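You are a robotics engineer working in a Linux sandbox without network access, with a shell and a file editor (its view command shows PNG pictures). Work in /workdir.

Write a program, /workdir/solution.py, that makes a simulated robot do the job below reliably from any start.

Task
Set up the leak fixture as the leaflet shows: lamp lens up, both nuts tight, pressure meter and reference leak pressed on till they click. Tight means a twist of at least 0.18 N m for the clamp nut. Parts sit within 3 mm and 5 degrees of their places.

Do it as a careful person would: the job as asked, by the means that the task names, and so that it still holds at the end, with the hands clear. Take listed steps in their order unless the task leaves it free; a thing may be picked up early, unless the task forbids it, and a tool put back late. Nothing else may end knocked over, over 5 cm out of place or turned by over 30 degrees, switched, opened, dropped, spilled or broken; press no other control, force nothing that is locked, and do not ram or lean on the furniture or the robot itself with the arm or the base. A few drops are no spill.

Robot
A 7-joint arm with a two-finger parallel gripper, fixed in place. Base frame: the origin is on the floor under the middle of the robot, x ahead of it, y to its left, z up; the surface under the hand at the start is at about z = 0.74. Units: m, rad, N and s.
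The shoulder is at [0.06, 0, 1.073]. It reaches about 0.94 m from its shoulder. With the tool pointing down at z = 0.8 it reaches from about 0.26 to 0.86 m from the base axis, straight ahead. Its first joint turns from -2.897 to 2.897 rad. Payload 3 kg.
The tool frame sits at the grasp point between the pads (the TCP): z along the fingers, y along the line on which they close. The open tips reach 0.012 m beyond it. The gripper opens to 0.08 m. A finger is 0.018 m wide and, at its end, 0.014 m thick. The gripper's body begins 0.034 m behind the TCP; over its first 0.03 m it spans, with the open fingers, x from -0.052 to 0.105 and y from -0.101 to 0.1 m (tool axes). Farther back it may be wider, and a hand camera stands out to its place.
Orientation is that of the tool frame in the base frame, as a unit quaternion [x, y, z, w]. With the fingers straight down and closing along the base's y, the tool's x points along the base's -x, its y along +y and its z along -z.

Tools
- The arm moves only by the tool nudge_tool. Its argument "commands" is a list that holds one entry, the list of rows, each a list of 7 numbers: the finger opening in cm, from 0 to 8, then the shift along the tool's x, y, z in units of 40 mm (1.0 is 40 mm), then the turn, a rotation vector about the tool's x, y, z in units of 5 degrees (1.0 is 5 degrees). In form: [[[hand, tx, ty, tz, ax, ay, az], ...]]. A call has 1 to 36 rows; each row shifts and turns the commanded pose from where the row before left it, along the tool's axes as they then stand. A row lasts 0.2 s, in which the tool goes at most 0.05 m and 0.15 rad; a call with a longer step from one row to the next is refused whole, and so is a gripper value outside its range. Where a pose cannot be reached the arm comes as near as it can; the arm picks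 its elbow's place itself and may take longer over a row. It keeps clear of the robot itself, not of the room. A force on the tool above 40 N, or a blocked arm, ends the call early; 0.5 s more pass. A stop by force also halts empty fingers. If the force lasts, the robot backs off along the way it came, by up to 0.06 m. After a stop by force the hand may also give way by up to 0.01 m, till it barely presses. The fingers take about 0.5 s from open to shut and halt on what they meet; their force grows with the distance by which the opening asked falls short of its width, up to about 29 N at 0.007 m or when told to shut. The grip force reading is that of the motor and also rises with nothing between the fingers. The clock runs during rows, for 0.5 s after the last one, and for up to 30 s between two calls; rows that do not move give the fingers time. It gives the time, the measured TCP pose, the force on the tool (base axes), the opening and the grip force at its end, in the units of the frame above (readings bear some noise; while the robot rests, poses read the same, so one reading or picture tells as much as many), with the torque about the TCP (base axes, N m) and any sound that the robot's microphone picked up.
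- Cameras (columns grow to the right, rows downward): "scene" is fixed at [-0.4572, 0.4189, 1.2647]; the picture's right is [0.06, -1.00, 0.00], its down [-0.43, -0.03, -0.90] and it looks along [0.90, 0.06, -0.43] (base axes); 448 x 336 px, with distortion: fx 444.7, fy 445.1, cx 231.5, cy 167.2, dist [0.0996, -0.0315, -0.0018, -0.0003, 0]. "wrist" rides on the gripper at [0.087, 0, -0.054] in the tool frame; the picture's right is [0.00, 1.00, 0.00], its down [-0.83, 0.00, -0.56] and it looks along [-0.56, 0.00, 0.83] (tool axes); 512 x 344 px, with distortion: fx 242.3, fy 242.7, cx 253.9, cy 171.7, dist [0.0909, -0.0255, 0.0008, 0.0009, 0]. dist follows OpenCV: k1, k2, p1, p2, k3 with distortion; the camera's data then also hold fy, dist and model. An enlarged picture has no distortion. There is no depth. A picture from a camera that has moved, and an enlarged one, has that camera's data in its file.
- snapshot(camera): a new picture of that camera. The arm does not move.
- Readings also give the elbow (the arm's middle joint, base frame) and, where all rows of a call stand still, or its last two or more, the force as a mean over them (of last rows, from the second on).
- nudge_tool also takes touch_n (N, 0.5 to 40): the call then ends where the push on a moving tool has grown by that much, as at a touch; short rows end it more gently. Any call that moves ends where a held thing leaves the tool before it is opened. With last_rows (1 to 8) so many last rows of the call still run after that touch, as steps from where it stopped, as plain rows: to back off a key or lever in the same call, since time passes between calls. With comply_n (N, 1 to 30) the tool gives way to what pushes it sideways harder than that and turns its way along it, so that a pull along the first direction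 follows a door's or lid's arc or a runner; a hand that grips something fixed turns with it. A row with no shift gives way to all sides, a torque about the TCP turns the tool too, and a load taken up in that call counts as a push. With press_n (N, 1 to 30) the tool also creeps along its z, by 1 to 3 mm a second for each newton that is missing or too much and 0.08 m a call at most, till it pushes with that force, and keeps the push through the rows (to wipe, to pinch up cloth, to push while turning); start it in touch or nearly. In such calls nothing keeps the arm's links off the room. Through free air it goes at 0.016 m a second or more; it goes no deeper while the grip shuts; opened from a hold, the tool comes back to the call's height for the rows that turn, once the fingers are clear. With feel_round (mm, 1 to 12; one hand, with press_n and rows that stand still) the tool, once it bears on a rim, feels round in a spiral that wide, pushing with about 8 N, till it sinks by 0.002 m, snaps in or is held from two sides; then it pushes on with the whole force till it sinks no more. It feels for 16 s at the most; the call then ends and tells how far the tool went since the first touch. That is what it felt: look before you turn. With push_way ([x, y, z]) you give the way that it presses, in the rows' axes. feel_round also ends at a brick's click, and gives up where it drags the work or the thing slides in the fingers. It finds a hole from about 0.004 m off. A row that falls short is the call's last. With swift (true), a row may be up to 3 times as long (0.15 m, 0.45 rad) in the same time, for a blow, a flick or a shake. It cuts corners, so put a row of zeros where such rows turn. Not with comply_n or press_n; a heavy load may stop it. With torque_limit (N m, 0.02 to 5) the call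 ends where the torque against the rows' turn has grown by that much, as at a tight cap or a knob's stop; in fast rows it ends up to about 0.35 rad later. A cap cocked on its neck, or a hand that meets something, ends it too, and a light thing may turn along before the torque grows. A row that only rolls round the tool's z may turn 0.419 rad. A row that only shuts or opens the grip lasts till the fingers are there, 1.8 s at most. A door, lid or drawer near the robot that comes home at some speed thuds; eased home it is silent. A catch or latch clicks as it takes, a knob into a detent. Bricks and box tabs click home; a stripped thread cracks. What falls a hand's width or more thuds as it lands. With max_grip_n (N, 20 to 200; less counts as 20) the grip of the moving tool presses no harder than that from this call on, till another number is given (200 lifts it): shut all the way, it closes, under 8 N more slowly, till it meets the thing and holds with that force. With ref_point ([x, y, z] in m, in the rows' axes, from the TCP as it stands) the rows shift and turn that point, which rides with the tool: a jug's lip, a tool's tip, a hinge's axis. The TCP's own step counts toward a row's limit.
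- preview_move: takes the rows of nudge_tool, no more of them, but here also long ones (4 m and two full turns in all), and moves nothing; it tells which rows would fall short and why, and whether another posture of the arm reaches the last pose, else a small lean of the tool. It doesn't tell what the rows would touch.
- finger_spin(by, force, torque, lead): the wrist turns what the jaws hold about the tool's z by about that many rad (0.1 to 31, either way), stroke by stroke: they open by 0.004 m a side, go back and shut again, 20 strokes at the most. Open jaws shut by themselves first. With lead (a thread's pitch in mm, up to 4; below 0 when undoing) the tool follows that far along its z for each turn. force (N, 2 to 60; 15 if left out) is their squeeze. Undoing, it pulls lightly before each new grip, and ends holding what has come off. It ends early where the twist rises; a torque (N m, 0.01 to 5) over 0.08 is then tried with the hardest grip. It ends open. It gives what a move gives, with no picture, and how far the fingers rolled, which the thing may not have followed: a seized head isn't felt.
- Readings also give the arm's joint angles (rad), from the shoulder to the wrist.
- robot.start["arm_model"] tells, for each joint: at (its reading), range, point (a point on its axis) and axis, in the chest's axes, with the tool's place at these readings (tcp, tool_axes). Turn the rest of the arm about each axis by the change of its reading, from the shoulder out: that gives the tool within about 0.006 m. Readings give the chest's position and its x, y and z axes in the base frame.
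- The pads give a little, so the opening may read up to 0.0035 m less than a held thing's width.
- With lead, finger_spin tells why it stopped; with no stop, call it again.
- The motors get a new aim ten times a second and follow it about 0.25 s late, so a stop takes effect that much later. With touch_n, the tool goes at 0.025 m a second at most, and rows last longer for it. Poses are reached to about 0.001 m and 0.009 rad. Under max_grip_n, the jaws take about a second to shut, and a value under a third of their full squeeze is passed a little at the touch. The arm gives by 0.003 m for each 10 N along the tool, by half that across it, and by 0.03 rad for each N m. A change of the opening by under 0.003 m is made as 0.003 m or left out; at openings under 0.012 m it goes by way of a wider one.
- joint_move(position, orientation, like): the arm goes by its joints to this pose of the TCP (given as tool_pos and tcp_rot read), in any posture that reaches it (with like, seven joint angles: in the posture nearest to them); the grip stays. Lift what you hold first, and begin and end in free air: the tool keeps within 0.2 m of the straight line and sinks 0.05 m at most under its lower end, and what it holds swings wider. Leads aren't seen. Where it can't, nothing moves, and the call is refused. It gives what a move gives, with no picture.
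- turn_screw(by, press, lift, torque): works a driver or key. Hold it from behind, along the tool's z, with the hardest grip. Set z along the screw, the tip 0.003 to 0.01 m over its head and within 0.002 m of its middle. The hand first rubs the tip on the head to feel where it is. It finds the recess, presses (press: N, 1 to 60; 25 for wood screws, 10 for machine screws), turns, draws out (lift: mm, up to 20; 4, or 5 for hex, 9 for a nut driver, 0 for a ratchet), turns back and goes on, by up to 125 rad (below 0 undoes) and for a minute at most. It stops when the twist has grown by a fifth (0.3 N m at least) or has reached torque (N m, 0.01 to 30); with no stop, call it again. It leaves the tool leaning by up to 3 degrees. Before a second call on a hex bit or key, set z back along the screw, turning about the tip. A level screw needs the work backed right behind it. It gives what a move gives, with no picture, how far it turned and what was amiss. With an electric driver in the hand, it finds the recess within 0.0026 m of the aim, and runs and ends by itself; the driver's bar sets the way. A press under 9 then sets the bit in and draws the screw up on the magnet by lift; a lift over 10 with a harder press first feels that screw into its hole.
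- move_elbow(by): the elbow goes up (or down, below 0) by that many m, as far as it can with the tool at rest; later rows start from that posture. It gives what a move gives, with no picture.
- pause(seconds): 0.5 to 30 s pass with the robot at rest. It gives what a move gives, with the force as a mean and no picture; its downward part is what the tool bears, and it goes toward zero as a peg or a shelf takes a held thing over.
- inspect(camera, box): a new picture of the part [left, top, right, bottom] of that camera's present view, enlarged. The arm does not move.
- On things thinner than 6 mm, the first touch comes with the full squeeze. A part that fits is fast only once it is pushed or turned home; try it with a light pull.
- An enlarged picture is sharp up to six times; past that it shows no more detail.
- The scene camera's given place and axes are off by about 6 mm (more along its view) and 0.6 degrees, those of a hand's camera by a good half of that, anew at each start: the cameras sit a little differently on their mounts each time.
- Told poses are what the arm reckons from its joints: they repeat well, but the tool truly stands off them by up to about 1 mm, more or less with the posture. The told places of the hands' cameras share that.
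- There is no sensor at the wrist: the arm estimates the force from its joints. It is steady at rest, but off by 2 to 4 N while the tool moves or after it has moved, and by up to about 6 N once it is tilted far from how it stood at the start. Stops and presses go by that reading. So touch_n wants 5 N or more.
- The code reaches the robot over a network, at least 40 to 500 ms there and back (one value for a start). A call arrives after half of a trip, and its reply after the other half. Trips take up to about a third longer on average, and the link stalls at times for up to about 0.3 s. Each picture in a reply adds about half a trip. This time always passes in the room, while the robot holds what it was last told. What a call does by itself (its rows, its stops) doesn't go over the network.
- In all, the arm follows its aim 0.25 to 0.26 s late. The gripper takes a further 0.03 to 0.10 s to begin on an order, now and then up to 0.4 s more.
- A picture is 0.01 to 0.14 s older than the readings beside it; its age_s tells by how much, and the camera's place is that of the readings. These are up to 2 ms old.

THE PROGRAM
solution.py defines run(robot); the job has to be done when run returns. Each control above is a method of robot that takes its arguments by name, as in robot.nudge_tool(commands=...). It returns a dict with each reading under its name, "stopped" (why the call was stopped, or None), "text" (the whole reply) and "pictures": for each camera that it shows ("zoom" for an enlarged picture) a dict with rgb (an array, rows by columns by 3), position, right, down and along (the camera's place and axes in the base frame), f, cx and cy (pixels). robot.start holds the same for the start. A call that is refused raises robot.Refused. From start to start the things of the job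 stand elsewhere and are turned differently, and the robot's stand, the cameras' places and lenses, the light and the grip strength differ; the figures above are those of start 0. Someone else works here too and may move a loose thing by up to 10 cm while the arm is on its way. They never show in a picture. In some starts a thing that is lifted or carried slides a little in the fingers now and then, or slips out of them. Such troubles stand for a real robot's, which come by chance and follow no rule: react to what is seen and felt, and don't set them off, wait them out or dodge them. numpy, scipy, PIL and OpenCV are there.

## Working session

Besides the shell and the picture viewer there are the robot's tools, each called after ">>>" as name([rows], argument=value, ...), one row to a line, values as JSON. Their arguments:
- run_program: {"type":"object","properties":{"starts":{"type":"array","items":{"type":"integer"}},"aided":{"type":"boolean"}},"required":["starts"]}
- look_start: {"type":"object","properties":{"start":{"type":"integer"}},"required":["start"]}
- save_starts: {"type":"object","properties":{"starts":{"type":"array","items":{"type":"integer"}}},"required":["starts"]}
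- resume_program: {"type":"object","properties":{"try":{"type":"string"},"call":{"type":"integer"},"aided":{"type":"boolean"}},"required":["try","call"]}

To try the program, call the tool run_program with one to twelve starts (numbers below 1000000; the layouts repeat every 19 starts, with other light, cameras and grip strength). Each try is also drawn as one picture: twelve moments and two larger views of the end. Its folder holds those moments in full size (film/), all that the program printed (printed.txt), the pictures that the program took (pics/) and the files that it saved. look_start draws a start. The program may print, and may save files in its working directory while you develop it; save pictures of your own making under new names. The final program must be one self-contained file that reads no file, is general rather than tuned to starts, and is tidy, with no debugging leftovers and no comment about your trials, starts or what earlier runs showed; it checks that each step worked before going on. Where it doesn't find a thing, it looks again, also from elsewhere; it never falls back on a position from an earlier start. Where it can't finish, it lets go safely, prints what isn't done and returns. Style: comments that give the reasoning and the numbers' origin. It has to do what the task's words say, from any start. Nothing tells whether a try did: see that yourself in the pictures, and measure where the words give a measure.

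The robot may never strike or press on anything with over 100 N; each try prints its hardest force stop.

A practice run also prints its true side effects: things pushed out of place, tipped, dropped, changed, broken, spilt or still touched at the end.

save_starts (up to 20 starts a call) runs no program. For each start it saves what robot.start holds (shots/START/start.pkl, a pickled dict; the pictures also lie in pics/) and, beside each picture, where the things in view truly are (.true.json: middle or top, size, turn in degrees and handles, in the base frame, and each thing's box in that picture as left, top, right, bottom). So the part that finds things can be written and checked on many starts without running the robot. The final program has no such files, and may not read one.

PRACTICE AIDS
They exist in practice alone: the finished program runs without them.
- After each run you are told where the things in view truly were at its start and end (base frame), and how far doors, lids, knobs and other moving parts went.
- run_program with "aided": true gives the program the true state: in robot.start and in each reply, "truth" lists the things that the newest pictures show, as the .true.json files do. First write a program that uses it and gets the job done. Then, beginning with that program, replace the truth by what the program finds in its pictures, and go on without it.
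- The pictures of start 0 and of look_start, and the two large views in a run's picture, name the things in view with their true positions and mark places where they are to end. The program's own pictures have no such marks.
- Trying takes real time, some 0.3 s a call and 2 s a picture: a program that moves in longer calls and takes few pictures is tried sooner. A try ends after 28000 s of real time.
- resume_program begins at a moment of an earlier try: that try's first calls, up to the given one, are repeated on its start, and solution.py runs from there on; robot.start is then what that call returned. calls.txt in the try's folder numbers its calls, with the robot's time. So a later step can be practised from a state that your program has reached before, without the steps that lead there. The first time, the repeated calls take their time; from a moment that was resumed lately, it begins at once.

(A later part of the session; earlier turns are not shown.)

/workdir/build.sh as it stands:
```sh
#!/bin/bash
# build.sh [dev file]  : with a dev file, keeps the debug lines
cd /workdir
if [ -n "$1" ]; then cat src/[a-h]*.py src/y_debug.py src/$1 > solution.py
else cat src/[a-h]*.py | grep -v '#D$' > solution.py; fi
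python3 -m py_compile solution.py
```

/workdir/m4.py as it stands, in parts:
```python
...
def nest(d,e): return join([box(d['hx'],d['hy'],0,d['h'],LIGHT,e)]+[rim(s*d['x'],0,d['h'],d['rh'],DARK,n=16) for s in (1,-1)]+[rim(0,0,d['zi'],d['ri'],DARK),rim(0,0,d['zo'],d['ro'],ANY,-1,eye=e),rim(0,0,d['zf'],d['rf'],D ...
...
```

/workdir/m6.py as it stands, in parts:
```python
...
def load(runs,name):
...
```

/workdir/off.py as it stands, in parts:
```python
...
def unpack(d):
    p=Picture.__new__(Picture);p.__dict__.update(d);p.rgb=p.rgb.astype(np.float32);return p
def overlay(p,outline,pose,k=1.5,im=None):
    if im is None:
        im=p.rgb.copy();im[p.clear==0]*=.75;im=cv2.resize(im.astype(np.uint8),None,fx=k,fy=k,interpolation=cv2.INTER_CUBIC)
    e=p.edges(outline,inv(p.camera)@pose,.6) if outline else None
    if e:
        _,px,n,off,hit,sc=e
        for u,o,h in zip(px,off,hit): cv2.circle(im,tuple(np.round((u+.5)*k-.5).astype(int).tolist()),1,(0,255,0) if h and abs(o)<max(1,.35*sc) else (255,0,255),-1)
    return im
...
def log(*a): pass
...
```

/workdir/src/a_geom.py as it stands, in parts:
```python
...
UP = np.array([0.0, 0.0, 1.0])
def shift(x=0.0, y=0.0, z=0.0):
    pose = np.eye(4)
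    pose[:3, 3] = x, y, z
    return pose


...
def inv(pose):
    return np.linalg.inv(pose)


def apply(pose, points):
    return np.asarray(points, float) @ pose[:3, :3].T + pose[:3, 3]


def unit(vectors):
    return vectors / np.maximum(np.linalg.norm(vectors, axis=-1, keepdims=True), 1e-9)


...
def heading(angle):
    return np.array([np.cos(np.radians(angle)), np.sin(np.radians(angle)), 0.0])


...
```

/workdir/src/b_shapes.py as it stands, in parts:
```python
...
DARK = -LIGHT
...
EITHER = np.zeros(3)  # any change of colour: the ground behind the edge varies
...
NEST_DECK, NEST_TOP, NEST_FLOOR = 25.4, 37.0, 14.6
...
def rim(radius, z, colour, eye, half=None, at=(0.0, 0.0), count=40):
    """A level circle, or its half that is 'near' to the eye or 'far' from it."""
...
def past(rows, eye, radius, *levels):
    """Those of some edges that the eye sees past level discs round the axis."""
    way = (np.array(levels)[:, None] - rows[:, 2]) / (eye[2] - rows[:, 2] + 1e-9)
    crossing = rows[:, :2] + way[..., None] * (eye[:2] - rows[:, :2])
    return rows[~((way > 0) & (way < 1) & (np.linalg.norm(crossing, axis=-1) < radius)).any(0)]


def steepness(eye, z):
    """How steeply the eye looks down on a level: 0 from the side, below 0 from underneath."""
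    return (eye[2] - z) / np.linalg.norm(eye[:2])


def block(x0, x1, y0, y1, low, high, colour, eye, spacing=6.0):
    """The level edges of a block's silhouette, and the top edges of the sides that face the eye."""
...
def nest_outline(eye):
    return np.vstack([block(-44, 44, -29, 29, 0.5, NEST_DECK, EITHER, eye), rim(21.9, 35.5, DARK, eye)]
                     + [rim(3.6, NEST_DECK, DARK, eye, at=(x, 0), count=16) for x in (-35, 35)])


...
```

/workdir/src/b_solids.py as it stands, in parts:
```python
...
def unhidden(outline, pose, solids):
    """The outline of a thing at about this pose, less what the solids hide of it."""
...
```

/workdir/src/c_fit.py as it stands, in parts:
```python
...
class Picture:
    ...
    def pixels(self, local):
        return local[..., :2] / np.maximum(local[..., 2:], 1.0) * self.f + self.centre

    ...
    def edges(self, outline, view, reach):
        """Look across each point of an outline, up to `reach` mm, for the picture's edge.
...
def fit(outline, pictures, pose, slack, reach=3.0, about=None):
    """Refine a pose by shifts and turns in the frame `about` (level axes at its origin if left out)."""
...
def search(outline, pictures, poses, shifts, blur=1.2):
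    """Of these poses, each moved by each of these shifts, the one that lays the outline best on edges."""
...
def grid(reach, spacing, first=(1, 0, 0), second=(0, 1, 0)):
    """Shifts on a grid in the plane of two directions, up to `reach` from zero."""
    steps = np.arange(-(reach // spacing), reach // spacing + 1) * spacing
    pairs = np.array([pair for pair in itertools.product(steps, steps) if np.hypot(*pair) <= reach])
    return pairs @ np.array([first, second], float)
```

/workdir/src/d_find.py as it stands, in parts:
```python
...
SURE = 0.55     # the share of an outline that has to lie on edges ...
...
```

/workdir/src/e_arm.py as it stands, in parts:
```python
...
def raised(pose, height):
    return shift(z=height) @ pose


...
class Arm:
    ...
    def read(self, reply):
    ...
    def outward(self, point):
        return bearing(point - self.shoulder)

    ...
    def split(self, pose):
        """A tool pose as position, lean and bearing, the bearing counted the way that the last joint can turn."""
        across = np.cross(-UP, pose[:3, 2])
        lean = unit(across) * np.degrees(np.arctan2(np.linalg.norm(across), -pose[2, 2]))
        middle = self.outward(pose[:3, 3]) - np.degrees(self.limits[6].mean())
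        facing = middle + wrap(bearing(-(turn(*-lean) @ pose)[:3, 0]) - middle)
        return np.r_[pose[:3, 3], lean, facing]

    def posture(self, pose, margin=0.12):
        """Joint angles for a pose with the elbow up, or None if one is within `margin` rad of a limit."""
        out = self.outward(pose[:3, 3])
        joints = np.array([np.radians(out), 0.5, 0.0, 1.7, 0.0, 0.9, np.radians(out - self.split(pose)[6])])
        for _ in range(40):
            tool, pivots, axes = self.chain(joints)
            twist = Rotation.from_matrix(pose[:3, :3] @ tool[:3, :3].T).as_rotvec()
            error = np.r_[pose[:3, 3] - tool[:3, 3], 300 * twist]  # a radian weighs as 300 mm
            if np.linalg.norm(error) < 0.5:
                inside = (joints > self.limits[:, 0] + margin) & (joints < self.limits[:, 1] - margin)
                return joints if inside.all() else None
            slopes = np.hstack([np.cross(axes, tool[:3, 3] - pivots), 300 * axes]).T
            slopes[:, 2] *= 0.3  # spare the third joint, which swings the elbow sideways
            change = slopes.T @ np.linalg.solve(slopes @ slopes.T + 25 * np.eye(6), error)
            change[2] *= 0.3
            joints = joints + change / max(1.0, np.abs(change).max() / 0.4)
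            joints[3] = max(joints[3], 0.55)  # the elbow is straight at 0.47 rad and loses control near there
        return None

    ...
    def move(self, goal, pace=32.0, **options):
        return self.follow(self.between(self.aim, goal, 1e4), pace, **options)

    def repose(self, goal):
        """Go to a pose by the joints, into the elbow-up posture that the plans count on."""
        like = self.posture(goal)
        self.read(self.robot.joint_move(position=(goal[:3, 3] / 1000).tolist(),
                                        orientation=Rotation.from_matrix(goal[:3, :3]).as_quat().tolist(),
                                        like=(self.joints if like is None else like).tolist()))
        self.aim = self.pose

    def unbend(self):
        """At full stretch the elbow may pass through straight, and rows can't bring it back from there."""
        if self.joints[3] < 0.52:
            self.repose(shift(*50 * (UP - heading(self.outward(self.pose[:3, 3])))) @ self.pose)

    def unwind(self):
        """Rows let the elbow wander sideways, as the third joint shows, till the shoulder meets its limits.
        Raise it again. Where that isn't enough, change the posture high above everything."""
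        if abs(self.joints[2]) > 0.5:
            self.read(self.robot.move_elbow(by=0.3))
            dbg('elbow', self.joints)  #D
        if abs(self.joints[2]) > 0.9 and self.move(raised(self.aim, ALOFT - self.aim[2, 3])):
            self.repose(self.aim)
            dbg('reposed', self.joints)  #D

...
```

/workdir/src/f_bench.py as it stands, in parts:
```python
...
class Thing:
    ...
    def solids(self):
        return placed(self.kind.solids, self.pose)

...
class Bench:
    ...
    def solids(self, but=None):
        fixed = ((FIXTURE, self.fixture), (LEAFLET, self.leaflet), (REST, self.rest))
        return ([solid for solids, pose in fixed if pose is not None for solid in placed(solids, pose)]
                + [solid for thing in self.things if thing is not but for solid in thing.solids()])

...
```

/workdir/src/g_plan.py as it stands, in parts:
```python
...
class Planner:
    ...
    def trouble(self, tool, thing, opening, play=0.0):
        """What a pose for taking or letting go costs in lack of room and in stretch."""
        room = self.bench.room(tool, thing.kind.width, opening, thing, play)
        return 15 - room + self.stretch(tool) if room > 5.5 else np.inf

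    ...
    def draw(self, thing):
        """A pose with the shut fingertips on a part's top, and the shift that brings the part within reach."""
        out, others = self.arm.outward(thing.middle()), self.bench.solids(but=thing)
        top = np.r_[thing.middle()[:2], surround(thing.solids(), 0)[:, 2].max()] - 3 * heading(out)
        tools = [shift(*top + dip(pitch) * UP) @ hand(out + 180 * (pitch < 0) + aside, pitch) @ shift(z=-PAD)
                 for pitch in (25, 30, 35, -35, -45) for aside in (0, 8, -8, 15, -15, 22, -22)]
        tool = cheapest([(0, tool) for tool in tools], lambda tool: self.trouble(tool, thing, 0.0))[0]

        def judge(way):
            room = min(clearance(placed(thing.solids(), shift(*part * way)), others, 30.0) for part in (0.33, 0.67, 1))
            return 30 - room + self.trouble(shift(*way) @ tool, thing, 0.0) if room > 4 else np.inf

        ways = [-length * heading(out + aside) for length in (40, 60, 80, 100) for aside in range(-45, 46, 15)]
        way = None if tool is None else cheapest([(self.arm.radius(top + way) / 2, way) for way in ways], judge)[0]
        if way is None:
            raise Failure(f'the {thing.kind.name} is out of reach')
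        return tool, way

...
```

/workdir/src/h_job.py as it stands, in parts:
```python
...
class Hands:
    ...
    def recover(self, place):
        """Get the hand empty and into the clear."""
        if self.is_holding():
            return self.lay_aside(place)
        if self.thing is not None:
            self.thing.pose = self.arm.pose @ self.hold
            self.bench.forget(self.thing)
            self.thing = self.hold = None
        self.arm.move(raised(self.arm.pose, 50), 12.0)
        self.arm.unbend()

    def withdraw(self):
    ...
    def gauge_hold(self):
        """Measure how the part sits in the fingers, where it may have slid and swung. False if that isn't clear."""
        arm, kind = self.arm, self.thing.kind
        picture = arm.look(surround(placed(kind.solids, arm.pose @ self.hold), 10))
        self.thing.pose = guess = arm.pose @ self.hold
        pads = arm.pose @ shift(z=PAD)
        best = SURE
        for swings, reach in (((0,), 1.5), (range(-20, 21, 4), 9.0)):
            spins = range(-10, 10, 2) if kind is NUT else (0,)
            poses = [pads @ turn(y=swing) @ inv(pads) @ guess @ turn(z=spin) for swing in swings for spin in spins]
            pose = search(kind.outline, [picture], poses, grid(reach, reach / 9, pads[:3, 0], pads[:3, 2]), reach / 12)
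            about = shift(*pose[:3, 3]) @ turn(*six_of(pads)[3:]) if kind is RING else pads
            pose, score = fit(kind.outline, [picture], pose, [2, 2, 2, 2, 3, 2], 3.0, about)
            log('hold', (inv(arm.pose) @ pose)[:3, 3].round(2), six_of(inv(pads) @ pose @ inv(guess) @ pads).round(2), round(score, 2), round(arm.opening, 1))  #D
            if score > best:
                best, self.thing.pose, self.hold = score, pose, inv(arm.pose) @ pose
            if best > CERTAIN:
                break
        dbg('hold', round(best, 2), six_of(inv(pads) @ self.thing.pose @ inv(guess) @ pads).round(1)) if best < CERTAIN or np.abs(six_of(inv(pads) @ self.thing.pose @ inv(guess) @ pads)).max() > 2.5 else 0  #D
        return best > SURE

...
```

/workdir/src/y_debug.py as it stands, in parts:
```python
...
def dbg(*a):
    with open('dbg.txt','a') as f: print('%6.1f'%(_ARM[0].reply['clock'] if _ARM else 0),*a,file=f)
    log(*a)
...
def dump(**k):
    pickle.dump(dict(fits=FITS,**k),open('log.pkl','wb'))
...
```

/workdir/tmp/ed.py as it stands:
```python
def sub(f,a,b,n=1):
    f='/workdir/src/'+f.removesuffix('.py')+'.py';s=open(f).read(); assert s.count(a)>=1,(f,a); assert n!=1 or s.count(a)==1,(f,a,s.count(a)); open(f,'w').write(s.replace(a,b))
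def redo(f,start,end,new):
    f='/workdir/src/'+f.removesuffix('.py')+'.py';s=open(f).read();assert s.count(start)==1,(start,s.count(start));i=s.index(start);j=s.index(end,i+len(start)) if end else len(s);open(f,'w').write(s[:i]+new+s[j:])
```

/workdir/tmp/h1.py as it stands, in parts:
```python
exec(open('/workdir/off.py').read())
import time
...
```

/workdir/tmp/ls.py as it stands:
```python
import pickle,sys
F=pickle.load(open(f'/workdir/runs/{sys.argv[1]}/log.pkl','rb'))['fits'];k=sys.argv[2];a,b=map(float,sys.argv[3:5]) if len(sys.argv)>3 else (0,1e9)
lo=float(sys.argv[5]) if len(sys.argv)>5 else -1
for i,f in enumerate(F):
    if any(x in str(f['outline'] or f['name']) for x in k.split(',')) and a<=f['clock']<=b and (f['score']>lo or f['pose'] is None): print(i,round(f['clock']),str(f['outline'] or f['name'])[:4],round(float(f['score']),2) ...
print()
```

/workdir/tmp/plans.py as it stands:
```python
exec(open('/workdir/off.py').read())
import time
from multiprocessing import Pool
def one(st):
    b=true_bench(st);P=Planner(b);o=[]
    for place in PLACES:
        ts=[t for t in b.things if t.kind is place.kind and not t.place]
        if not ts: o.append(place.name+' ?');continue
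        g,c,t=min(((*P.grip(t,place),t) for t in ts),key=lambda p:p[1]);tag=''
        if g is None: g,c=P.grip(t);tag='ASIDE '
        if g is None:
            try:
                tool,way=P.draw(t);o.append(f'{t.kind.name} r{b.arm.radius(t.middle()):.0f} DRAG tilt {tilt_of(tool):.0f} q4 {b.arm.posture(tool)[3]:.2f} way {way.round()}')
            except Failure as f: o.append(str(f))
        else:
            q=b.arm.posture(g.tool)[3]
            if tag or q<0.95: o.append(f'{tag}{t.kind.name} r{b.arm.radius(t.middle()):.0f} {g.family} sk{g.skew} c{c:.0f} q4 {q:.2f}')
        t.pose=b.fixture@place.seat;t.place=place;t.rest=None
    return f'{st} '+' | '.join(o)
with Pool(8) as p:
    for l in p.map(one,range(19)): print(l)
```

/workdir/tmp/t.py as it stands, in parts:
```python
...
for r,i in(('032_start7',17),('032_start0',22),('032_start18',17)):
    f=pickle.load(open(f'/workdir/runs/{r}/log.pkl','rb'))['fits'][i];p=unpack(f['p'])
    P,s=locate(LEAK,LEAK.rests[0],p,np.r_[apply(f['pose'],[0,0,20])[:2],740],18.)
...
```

View /workdir/tmp/a.png

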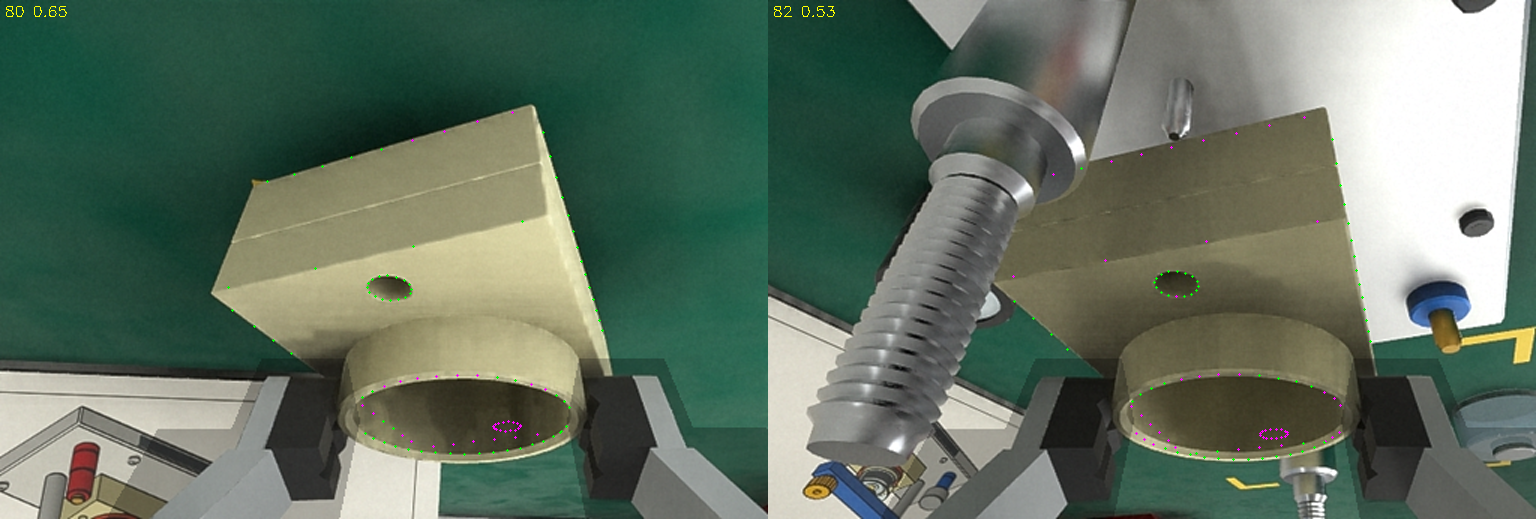

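```bash
cd /workdir; cat > tmp/n1.py <<'EOF'
exec(open('/workdir/off.py').read())
import os
S=[]
for d in sorted(glob.glob('runs/05[246]_*')+glob.glob('runs/047_*')):
    if not os.path.exists(d+'/log.pkl'): continue
    L=pickle.load(open(d+'/log.pkl','rb'))['fits']
    for f in L:
        if f['outline']=='nest_outline' and f['score']>.5: S.append((d,f))
pickle.dump(S,open('tmp/nest.pkl','wb'))
print(len(S))
EOF
python3 tmp/n1.py; cat > tmp/n2.py <<'EOF'
exec(open('/workdir/off.py').read())
S=[(d,unpack(f['p']),f['pose'],f['score']) for d,f in pickle.load(open('tmp/nest.pkl','rb'))]
def body(eye):
    rows=np.vstack([block(-44, 44, -29, 29, 0.5, NEST_DECK, EITHER, eye)]+ [rim(3.6, NEST_DECK, DARK, eye, at=(x, 0), count=16) for x in (-35, 35)])
    return past(rows,eye,25.5,29.,33.,37.)
out=[]
for d,p,pose,s in S:
    eye=apply(inv(pose),p.camera[:3,3])
    if np.linalg.norm(eye)>260: continue
    q,s2=fit(body,[p],pose,[1,1,1,1,1,1],1.0)
    r=[]
    for half in ('near','far'):
        e=p.edges(lambda eye:rim(21.9,35.5,DARK,eye,half),inv(p.camera)@q,2.0)
        if e is None: r+=[np.nan,np.nan];continue
        pts,px,n,off,hit,sc=e
        # sensitivity to r and z
        v=inv(p.camera)@q
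        dr=np.sum((p.pixels(apply(v,pts+unit(pts*[1,1,0])))-px)*n,1);dz=np.sum((p.pixels(apply(v,pts+UP))-px)*n,1)
        out.append((half=='far',steepness(eye,37),np.c_[dr,dz,off][hit]/sc))
for far in (False,True):
  for lo,hi in ((0,.45),(.45,.7),(.7,1.1),(1.1,2),(2,99)):
    A=[o[2] for o in out if o[0]==far and lo<o[1]<=hi]
    if not A: continue
    n=len(A);A=np.vstack(A);w=np.ones(len(A))
    for _ in range(20):
        x=np.linalg.lstsq(A[:,:2]*w[:,None],A[:,2]*w,rcond=None)[0];r=A[:,:2]@x-A[:,2];w=1/np.sqrt(1+(r/.2)**2)
    print('far' if far else 'near',lo,hi,n,(x+[21.9,35.5]).round(2),'inliers',(np.abs(r)<.35).mean().round(2),'old',(np.abs(A[:,2])<.35).mean().round(2))
EOF
python3 tmp/n2.py
```

```text
415
near 0 0.45 37 [22.4  36.43] inliers 0.85 old 0.33
near 0.45 0.7 183 [21.96 35.62] inliers 0.97 old 0.97
near 0.7 1.1 52 [21.91 35.42] inliers 0.94 old 0.93
near 1.1 2 95 [21.72 34.93] inliers 0.94 old 0.91
near 2 99 1 [21.82 35.04] inliers 1.0 old 1.0
far 0 0.45 37 [21.58 36.04] inliers 0.66 old 0.29
far 0.45 0.7 183 [21.75 35.41] inliers 0.98 old 0.96
far 0.7 1.1 52 [21.79 35.41] inliers 0.99 old 0.98
far 1.1 2 95 [21.76 35.45] inliers 0.99 old 0.97
far 2 99 1 [21.83 35.38] inliers 0.91 old 0.91
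```

```bash
cd /workdir; cat > tmp/n3.py <<'EOF'
exec(open('/workdir/off.py').read())
S=[(d,unpack(f['p']),f['pose'],f['score']) for d,f in pickle.load(open('tmp/nest.pkl','rb'))]
def body(eye):
    rows=np.vstack([block(-44, 44, -29, 29, 0.5, NEST_DECK, EITHER, eye)]+ [rim(3.6, NEST_DECK, DARK, eye, at=(x, 0), count=16) for x in (-35, 35)])
    return past(rows,eye,25.5,29.,33.,37.)
V={'old':nest_outline,'past':lambda e:np.vstack([body(e),rim(21.9,35.5,DARK,e)])}
for r,z in ((21.9,36.2),(22.0,36.6),(22.2,36.3)): V[r,z]=lambda e,r=r,z=z:np.vstack([body(e),rim(r,z,DARK,e)])
V['two']=lambda e:np.vstack([body(e),rim(22.4,36.43,DARK,e,'near'),rim(21.7,35.8,DARK,e,'far')])
V['two2']=lambda e:np.vstack([body(e),rim(22.4,36.43,DARK,e,'near'),rim(21.9,35.5,DARK,e,'far')])
V['two3']=lambda e:np.vstack([body(e),rim(22.6,36.9,DARK,e,'near'),rim(22.6,36.9,DARK,e,'far')])
for lo,hi in ((0,.35),(.35,.45),(.45,.55),(.55,.7),(.7,99)):
  G=[(p,pose) for d,p,pose,s in S if lo<steepness(apply(inv(pose),p.camera[:3,3]),37)<=hi][:40]
  if not G: continue
  print(lo,hi,len(G))
  for k,o in V.items():
    R=[fit(o,[p],pose,[2,2,2,2,3,2],2.0) for p,pose in G];s=np.array([r[1] for r in R])
    print('  ',k,s.mean().round(2),s.min().round(2),np.mean([np.linalg.norm((r[0]-g[1])[:3,3]) for r,g in zip(R,G)]).round(2))
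EOF
python3 tmp/n3.py
```

```text
0 0.35 30
   old 0.65 0.52 0.16
   past 0.84 0.73 0.29
   (21.9, 36.2) 0.92 0.76 0.85
   (22.0, 36.6) 0.89 0.74 1.18
   (22.2, 36.3) 0.89 0.72 0.95
   two 0.94 0.7 0.63
   two2 0.94 0.73 0.56
   two3 0.85 0.68 1.08
0.35 0.45 7
   old 0.6 0.56 0.32
   past 0.77 0.69 0.65
   (21.9, 36.2) 0.84 0.74 1.16
   (22.0, 36.6) 0.75 0.59 1.21
   (22.2, 36.3) 0.82 0.7 0.96
   two 0.82 0.71 0.82
   two2 0.91 0.86 1.12
   two3 0.84 0.74 1.48
0.55 0.7 40
   old 0.77 0.71 0.05
   past 0.97 0.91 0.08
   (21.9, 36.2) 0.94 0.83 0.9
   (22.0, 36.6) 0.87 0.76 1.47
   (22.2, 36.3) 0.94 0.82 1.19
   two 0.95 0.88 0.27
   two2 0.98 0.92 0.14
   two3 0.84 0.76 0.55
0.7 99 40
   old 0.92 0.77 0.22
   past 0.98 0.92 0.22
   (21.9, 36.2) 0.91 0.81 0.38
   (22.0, 36.6) 0.79 0.68 0.44
   (22.2, 36.3) 0.8 0.68 0.47
   two 0.97 0.92 0.25
   two2 0.98 0.93 0.21
   two3 0.88 0.78 0.62
```

```bash
cd /workdir; cat > tmp/e5.py <<'EOF'
exec(open('/workdir/tmp/ed.py').read())
redo('b_shapes','def nest_outline','def ring_outline','''def nest_outline(eye):
    """The block with its dowel holes, as seen past the collar, and the chamfered mouth of the collar."""
    deck = np.vstack([block(-44, 44, -29, 29, 0.5, NEST_DECK, EITHER, eye)]
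                     + [rim(3.6, NEST_DECK, DARK, eye, at=(x, 0), count=16) for x in (-35, 35)])
    return np.vstack([past(deck, eye, 25.5, 29.0, 33.0, NEST_TOP),
                      rim(22.4, 36.4, DARK, eye, 'near'), rim(21.9, 35.5, DARK, eye, 'far')])


''')
EOF
python3 tmp/e5.py; cat > tmp/s1.py <<'EOF'
exec(open('/workdir/off.py').read())
import os,collections
R=collections.defaultdict(list)
for d in sorted(glob.glob('runs/05[246]_*')+glob.glob('runs/047_*')):
    if not os.path.exists(d+'/log.pkl'): continue
    L=pickle.load(open(d+'/log.pkl','rb'))['fits'];B={}
    for i,f in enumerate(L):
        if f['outline'] and f['args'] and list(f['args'][0])==[2,2,2,2,3,2]:
            k=(f['outline'],f['clock'])
            if k not in B or f['score']>B[k][0]: B[k]=(f['score'],d[5:],i)
    for k,v in B.items(): R[k[0]].append(v)
for k,v in R.items():
    s=np.array([x[0] for x in v]);print(k,len(s),np.percentile(s,[5,25,50]).round(2),[(round(float(a),2),b,c) for a,b,c in sorted(v)[:7] if a<.7])
EOF
python3 tmp/s1.py
```

```text
nest_outline 127 [0.64 0.75 0.78] [(0.53, '054_start2', 82), (0.55, '047_start59', 99), (0.59, '052_start78', 83), (0.61, '047_start59', 96), (0.61, '047_start59', 94), (0.63, '056_start34', 92), (0.63, '056_start34', 95)]
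ring_outline 118 [0.76 0.8  0.89] [(0.61, '056_start50', 95), (0.65, '056_start31', 96)]
lamp_outline 121 [0.63 0.84 0.91] [(0.4, '047_start67', 86), (0.4, '054_start3', 162), (0.43, '047_start67', 89), (0.43, '054_start6', 184), (0.43, '054_start6', 186), (0.6, '054_start3', 182), (0.63, '054_start3', 184)]
bell_outline 93 [0.82 0.91 0.95] [(0.37, '054_start6', 261), (0.38, '054_start6', 253), (0.51, '054_start6', 255)]
bar_outline 99 [0.71 0.79 0.9 ] [(0.37, '052_start76', 165), (0.64, '052_start70', 157), (0.66, '047_start63', 110), (0.69, '054_start12', 148), (0.7, '047_start66', 121)]
nut_outline 188 [0.94 0.96 0.98] []
meter_outline 111 [0.87 0.91 0.93] []
leak_outline 133 [0.8  0.95 0.97] [(0.36, '054_start6', 409)]
```

```bash
cd /workdir; cat > tmp/multi.py <<'EOF'
# multi.py scale ncols RUN:i RUN:i ...
exec(open('/workdir/off.py').read())
k=float(sys.argv[1]);nc=int(sys.argv[2]);ims=[];C={}
for a in sys.argv[3:]:
    r,i=a.split(':')
    if r not in C: C={r:pickle.load(open(f'/workdir/runs/{r}/log.pkl','rb'))['fits']}
    f=C[r][int(i)];im=overlay(unpack(f['p']),globals()[f['outline']] if f['outline'] else None,f['pose'],k)
    cv2.putText(im,f"{a} {f['score']:.2f}",(3,14),0,.45,(255,255,0));ims.append(im)
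h=max(i.shape[0] for i in ims);w=max(i.shape[1] for i in ims);nr=-(-len(ims)//nc);o=np.zeros((nr*h,nc*w,3),np.uint8)
for j,i in enumerate(ims): o[j//nc*h:j//nc*h+i.shape[0],j%nc*w:j%nc*w+i.shape[1]]=i
cv2.imwrite('/workdir/tmp/a.png',o[...,::-1])
EOF
python3 tmp/multi.py 1 3 047_start67:86 054_start3:162 054_start6:184 054_start3:182 052_start76:165 054_start6:409
```

```text
(no output)
```

View /workdir/tmp/a.png

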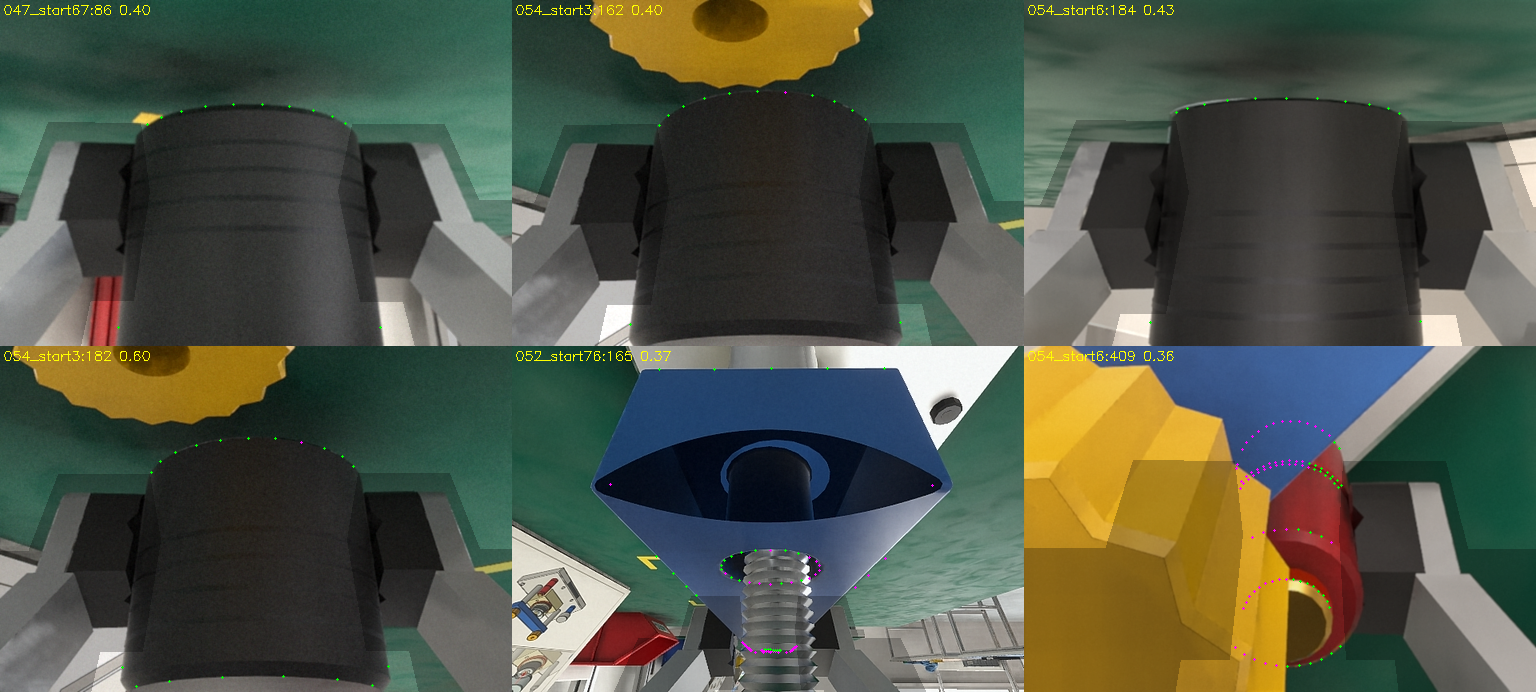

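```bash
cd /workdir; cat > tmp/e6.py <<'EOF'
exec(open('/workdir/tmp/ed.py').read())
sub('h_job','''        best = SURE
        for swings, reach in (((0,), 1.5), (range(-20, 21, 4), 9.0)):''','''        outline, best = unhidden(kind.outline, guess, self.bench.solids(but=self.thing)), SURE
        for swings, reach in (((0,), 1.5), (range(-20, 21, 4), 9.0), (range(-20, 21, 5), 17.0)):''')
sub('h_job',"pose = search(kind.outline, [picture], poses, grid(reach, reach / 9,","pose = search(outline, [picture], poses, grid(reach, reach / 9,")
sub('h_job',"pose, score = fit(kind.outline, [picture], pose, [2, 2, 2, 2, 3, 2], 3.0, about)","pose, score = fit(outline, [picture], pose, [2, 2, 2, 2, 3, 2], 3.0, about)")
EOF
python3 tmp/e6.py; python3 tmp/ls.py 054_start8 drop,fail 180 400;python3 tmp/ls.py 054_start8 lamp 192 400 0.3; python3 tmp/ls.py 054_start9 drop,fail,drag0,drag1,lamp 138 400 ; grep -h recognise runs/054_start8/log.txt | awk '$1>192' | cut -c1-170; sed -n '/ 160.0 gauge/,$p' runs/054_start9/log.txt | cut -c1-300 | head -30
```

```text
111 192 drop 0.0 | 167 283 fail 0.0 | 
160 265 lamp 0.59 467 555 780 0.0 | 161 265 lamp 0.59 491 531 780 0.0 | 164 275 lamp 0.63 624 398 780 0.0 | 165 275 lamp 0.63 600 422 780 0.0 | 
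104 139 lamp 0.97 398 630 871 1.0 | 105 145 drop 0.0 | 106 149 lamp 0.14 434 576 773 1.0 | 107 149 lamp 0.14 434 576 773 1.0 | 108 151 lamp 0.16 588 676 741 1.0 | 109 151 lamp 0.26 567 666 762 0.0 | 110 151 lamp 0.17 587 695 762 0.0 | 111 151 lamp 0.29 592 676 775 -1.0 | 119 154 lamp 0.14 522 761 740 1.0 | 120 154 lamp 0.8 536 757 761 0.0 | 121 154 lamp 0.8 506 771 761 0.0 | 122 154 lamp 0.31 525 763 774 -1.0 | 130 160 lamp 0.0 524 764 740 1.0 | 131 160 lamp 0.89 537 756 761 0.0 | 132 160 lamp 0.89 507 771 761 0.0 | 133 160 lamp 0.45 526 766 774 -1.0 | 134 166 drag 0.0 | 135 168 drag 0.0 | 136 169 lamp 0.09 493 735 740 1.0 | 137 169 lamp 0.32 492 740 761 0.0 | 138 169 lamp 0.2 524 732 761 0.0 | 139 169 lamp 0.0 510 736 775 -1.0 | 140 177 lamp 0.18 434 576 774 1.0 | 141 177 lamp 0.17 434 576 773 1.0 | 142 181 lamp 0.14 520 762 740 1.0 | 143 181 lamp 0.93 533 756 761 0.0 | 144 181 lamp 0.93 505 774 761 0.0 | 145 181 lamp 0.35 521 766 775 -1.0 | 157 186 fail 0.0 | 
 201.5 recognise [('bell', 0, 1.0), ('bell', 180, 0.51), ('pressure meter', 71, 0.32)] [677. 518. 740.]
 201.5 recognise [] [900. 293. 740.]
 212.2 recognise [] [-106.  548.  740.]
 220.6 recognise [] [ 608. -164.  740.]
 220.6 recognise [] [906. 286. 740.]
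 256.8 recognise [] [529. 459. 759.]
 265.4 recognise [('lamp', 90, 0.59)] [529. 459. 759.]
 274.7 recognise [('lamp', 90, 0.63)] [529. 459. 759.]
 160.0 gauge lamp [ 0.  -0.3 -1.   0.3  0.  -0. ] 0.89
 160.0 #119 nudge_tool {} 6 -> 162.4 0.0 20.4 [-1.0, 1.4, -0.1] [-0.05, -0.08, -0.12] Q 1.03 1.46 -0.01 0.54 0.03 0.61 -0.01 EQ 
 162.4 #120 nudge_tool {'press_n': 8, 'push_way': [0.4999999999999998, -3.720331650908588e-17, 0.8660254037844388], 'comply_n': 5} 8 -> 163.6 0.0 20.9 [-1.8, 0.5, -1.8] [-0.06, -0.14, -0.06] Q 1.03 1.5 -0.01 0.49 0.02 0.62 -0.01 EQ 
 163.6 stop [ 2.9 -0.4  5.3 -0.4 -0.3  0.1] [-1.8  0.5 -1.8]
 163.6 #121 nudge_tool {'press_n': 8, 'push_way': [0.50404124164527, -0.006801674442768191, 0.8636528028933091], 'comply_n': 5} 8 -> 164.6 0.0 20.2 [-2.1, 1.1, 0.4] [-0.08, -0.04, -0.07] Q 1.03 1.49 -0.01 0.51 0.03 0.61 -0.01 EQ 
 164.6 stop [ 2.6  0.5  2.6  0.   0.  -0. ] [-2.1  1.1  0.4]
 164.6 #122 nudge_tool {'press_n': 8, 'push_way': [0.50404124164527, -0.006801674442768191, 0.8636528028933091], 'comply_n': 5} 8 -> 165.7 0.0 20.5 [-1.8, -0.5, 7.3] [-0.08, 0.01, -0.04] Q 1.03 1.52 -0.01 0.46 0.03 0.63 -0.01 EQ 
 165.7 #124 nudge_tool {'press_n': 8, 'push_way': [0.5091814055282484, -0.008476220769841697, 0.8606174817802266]} 20 -> 167.8 0.0 20.8 [-1.8, 0.6, 0.7] [-0.05, -0.04, -0.12] Q 1.03 1.72 -0.02 0.11 0.03 0.78 0.0 EQ 
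 167.8 stop [-18.9  -6.8  16.4   0.4   0.5  -0. ] [-1.8  0.6  0.7]
 167.8 drawn [-29. -28.  -0.] [-1.8  0.6  0.7] 
 167.8 #126 nudge_tool {} 7 -> 168.9 0.0 20.6 [-1.3, -0.4, -0.5] [0.11, -0.05, -0.11] Q 1.06 1.72 -0.48 0.11 0.5 0.79 -0.02 EQ 
 168.9 stop [26.1 -0.2 48.4 -0.   0.   0. ] [-1.3 -0.4 -0.5]
 168.9 recognise [('lamp', 90, 0.32)] [493. 736. 740.]
 168.9 gauge lamp [  0.6  -3.2  19.7 164.5   0.   -0. ] 0.32
 168.9 travel [ 65  83  98 124]
 168.9 #128 nudge_tool {} 9 -> 170.6 0.053 0.1 [-1.9, 0.5, -0.7] [-0.11, -0.13, -0.16] Q 1.07 1.72 -0.66 0.11 0.69 0.81 -0.03 EQ 
 170.6 stop [-174.7   68.3   67.7   -3.5  -29.8  -13.1] [-1.9  0.5 -0.7]
 170.6 TROUBLE the arm was stopped on its way
 170.6 #129 nudge_tool {} 6 -> 171.8 0.053 0.0 [-2.8, -0.2, -1.2] [0.14, -0.21, -0.19] Q 1.09 1.72 -1.11 0.1 1.15 0.85 -0.04 EQ 
 171.8 stop [15.8 -0.3 32.1  0.   0.2 -0. ] [-2.8 -0.2 -1.2]
 171.8 #130 joint_move {'position': [0.4850567392354557, 0.7077364429239864, 0.8611], 'orientation': [-0.47212158696498124, 0.8432171563802525, 0.12603245753726194, 0.2240577022884657], 'like': [1.030896768973703, 0.9454403926774624, -0.0010194534316149764, 1.3538031700090567, -0.007261391040437414,
 174.8 travel [121 122 123 124]
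 174.8 #131 nudge_tool {} 7 -> 176.9 0.053 0.1 [-0.9, 1.0, 0.8] [-0.01, 0.07, -0.13] Q 1.01 0.67 -0.02 1.64 0.03 0.83 0.19 EQ 
 176.9 PLACED lamp [-1.1 -0.1 -0.3 -0.1 -0.5 -0. ] 0.18
 176.9 travel [137 190 243]
 176.9 #133 nudge_tool {} 7 -> 179.1 0.0799 0.0 [-0.2, 1.8, 1.3] [-0.17, 0.11, 0.01] Q 0.97 0.43 0.02 1.6 -0.01 1.32 -0.0 EQ 
 179.1 #135 nudge_tool {} 4 -> 180.6 0.0799 0.1 [0.9, 2.4, 0.0] [-0.25, 0.18, -0.13] Q 0.96 0.29 0.03 1.58 -0.01 1.49 -0.0 EQ 
 180.6 recognise [('lamp', 90, 0.93), ('lamp', 180, 0.35), ('bell', 90, 0.35)] [511. 752. 740.]
 180.6 recognise [] [641. 552. 740.]
 180.6 FAILURE fit the lamp the lamp is out of reach
```

```bash
cd /workdir; python3 tmp/multi.py 1 3 054_start8:111 054_start8:167 054_start8:164 054_start9:105 054_start9:131 054_start9:157
```

```text
(no output)
```

View /workdir/tmp/a.png

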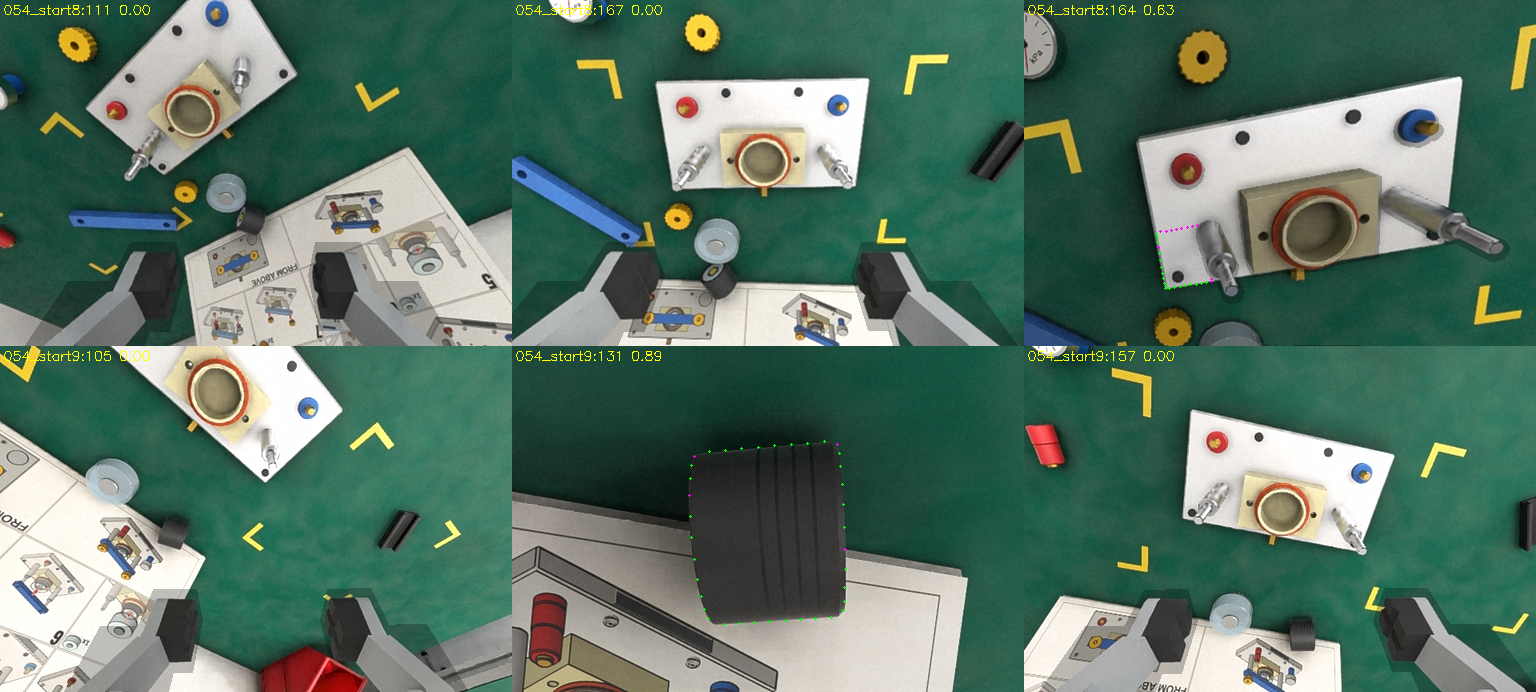

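```bash
cd /workdir; for d in runs/03[2-9]_* runs/04*_* runs/05[26]_*; do [ -f $d/dbg.txt ] && ! grep -q DROP $d/dbg.txt && awk -v d=${d#runs/} '/ plan /{p=$3; if(s){print d, w, "->", $0; s=0}} /slipped out/{s=1;w=p} /FAILURE/{print d,w,$0;s=0} END{if(s)print d,w,"END"}' $d/dbg.txt; done | cut -c1-110
```

```text
033_start23 seal ->   78.2 plan seal ring True (1, 0, 0, 0) 0.0 31 r 584
033_start24 bar ->  196.9 plan bar True (15, 0) 0 14 r 560
033_start34 reference ->  351.8 plan reference leak True (25, 180) 0 16 r 663
033_start35 reference ->  425.4 plan reference leak False (0, 0) 0 0 r 716
033_start37 lamp ->  120.5 plan lamp True (0, 0) 0 5 r 750
035_start39 reference ->  820.7 plan reference leak False (0, 0) 0 0 r 764
035_start50 nest ->   48.3 plan nest True (0, 140) 0 2 r 544
035_start51 nut ->  233.4 plan nut True (0, 0) 0 0 r 657
035_start53 reference ->  834.3 plan reference leak True (25, 180) 0 32 r 694
041_start8 lamp END
041_start9   221.5 FAILURE 12 tries came to nothing
047_start57 nut ->  219.8 plan nut True (15, 0) 0 7 r 821
047_start57 pressure ->  823.9 plan pressure meter True (-15, 0) 0 9 r 566
047_start62 nest ->   51.7 plan nest True (15, 30) 0 17 r 802
047_start62 nest ->   73.6 plan nest True (-15, 30) 0 19 r 802
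047_start62 reference ->  805.1 plan reference leak True (-15, 0) 0 13 r 753
052_start73 reference ->  769.7 plan reference leak True (25, 180) 0 17 r 691
052_start76 lamp ->  114.8 plan lamp True (0, 0) 0 4 r 664
052_start76 bar ->  205.1 plan bar True (25, 0) 0 37 r 810
052_start80 nut ->  207.7 plan nut True (0, 0) 0 0 r 724
```

```bash
cd /workdir; sed -i 's/Pool(8)/Pool(2)/' tmp/plans.py; timeout 570 python3 tmp/plans.py | sed 's/np.float64//g'
```

```text
0 ASIDE reference leak r633 (0, 0) sk0 c5 q4 1.85
1 ASIDE bar r667 (15, 0) sk15 c21 q4 1.88 | nut r888 (-45, 0) sk0 c35 q4 0.74 | ASIDE reference leak r762 (0, 0) sk0 c0 q4 1.13
2 nest r831 (15, 160) sk0 c16 q4 0.93 | ASIDE reference leak r794 (15, 0) sk0 c7 q4 1.24
3 lamp r780 (0, 0) sk0 c4 q4 0.95 | nut r791 (0, 0) sk0 c11 q4 0.78
4 bell r788 (0, 0) sk0 c11 q4 0.83 | bar r815 (15, 180) sk0 c30 q4 0.76
5 nest r803 (15, 20) sk0 c17 q4 0.93 | bell r789 (0, 0) sk0 c12 q4 0.81 | ASIDE bar r831 (-35, 0) sk-30 c35 q4 0.81
6 bell r828 (15, 0) sk0 c17 q4 0.88 | reference leak r767 (25, 180) sk0 c25 q4 0.85
7 ASIDE nest r864 (25, 90) sk0 c13 q4 0.83 | pressure meter r746 (-15, 0) sk0 c22 q4 0.78
8 bar r785 (0, 0) sk0 c15 q4 0.86 | ASIDE reference leak r782 (0, 0) sk0 c3 q4 0.93
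9 lamp r790 (0, 0) sk0 c7 q4 0.82
10 nest r786 (0, 40) sk0 c5 q4 0.90
11 bell r841 (15, 0) sk0 c23 q4 0.72 | ASIDE reference leak r726 (0, 0) sk0 c2 q4 1.38
12 seal ring r861 (-1, 22, (4.507378613577146)) sk0.0 c34 q4 0.87 | ASIDE reference leak r820 (15, 0) sk0 c19 q4 0.78
13 ASIDE bar r862 (-35, 180) sk30 c33 q4 0.94
14 bell r783 (0, 0) sk0 c9 q4 0.89 | ASIDE reference leak r818 (15, 180) sk0 c7 q4 0.99
15 lamp r788 (0, 0) sk0 c7 q4 0.85 | ASIDE reference leak r836 (25, 0) sk-15 c19 q4 0.91
16 bell r823 (15, 0) sk0 c17 q4 0.87 | bar r847 DRAG tilt 155 q4 1.01 way [-34. -94.  -0.] | ASIDE reference leak r726 (0, 0) sk0 c2 q4 1.38
17 ASIDE reference leak r814 (15, 0) sk-15 c32 q4 0.70
18 bar r873 DRAG tilt 150 q4 0.80 way [-79. -12.  -0.]
```

```bash
cd /workdir; cat > tmp/e7.py <<'EOF'
exec(open('/workdir/tmp/ed.py').read())
redo('e_arm','    def unbend(self):','''        if abs(self.joints[2]) > 0.5:''','''    def unwind(self):
        """Restore the elbow. At full stretch it may pass through straight, and rows can't bring it back from there.
        Rows also let it wander sideways, as the third joint shows, till the shoulder meets its limits: raise it
        again, and where that isn't enough, change the posture high above everything."""
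        if self.joints[3] < 0.52:
            self.repose(shift(*50 * (UP - heading(self.outward(self.pose[:3, 3])))) @ self.pose)
            dbg('unbent', self.joints)  #D
''')
sub('h_job','''        self.arm.move(raised(self.arm.pose, 50), 12.0)
        self.arm.unbend()
''','''        self.arm.move(raised(self.arm.pose, 50), 12.0)
''')
sub('e_arm','max(joints[3], 0.55)','max(joints[3], 0.6)')
sub('g_plan','lambda tool: self.trouble(tool, thing, 0.0))[0]','lambda tool: self.trouble(raised(tool, -6), thing, 0.0))[0]')
EOF
python3 tmp/e7.py; grep -n "unbend" src/*.py; ./build.sh z_full.py; cat src/z_full.py tmp/sum.sh
```

```text
def run(robot):
    try: _run(Counter(robot))
    finally: dump()
#!/bin/bash
# sum.sh RUN
for d in /workdir/runs/$1_start*; do echo "$(basename $d) tight:$(grep -c 'spun.*True' $d/dbg.txt) snap:$(grep -cE 'heard.*(snap|click)' $d/log.txt) thud:$(grep -c 'thud' $d/log.txt) elbow:$(grep -c ' elbow ' $d/dbg.txt)/$(grep -c 'reposed' $d/dbg.txt) aside:$(grep ' aside ' $d/dbg.txt | awk '{printf "%s,",$NF}') drawn:$(grep -c drawn $d/dbg.txt) ins:$(grep -cE ' (in|hook) ' $d/dbg.txt) minfix:$(grep ' fixture ' $d/dbg.txt | awk '{print $NF}' | sort -n | head -2 | tr '\n' ' ')minplaced:$(grep PLACED $d/dbg.txt | awk '{print $NF}' | sort -n | head -2| tr '\n' ' ')mingauge:$(grep ' gauge ' $d/dbg.txt | awk '{print $NF}' | sort -n | head -2| tr '\n' ' ')"; done
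```

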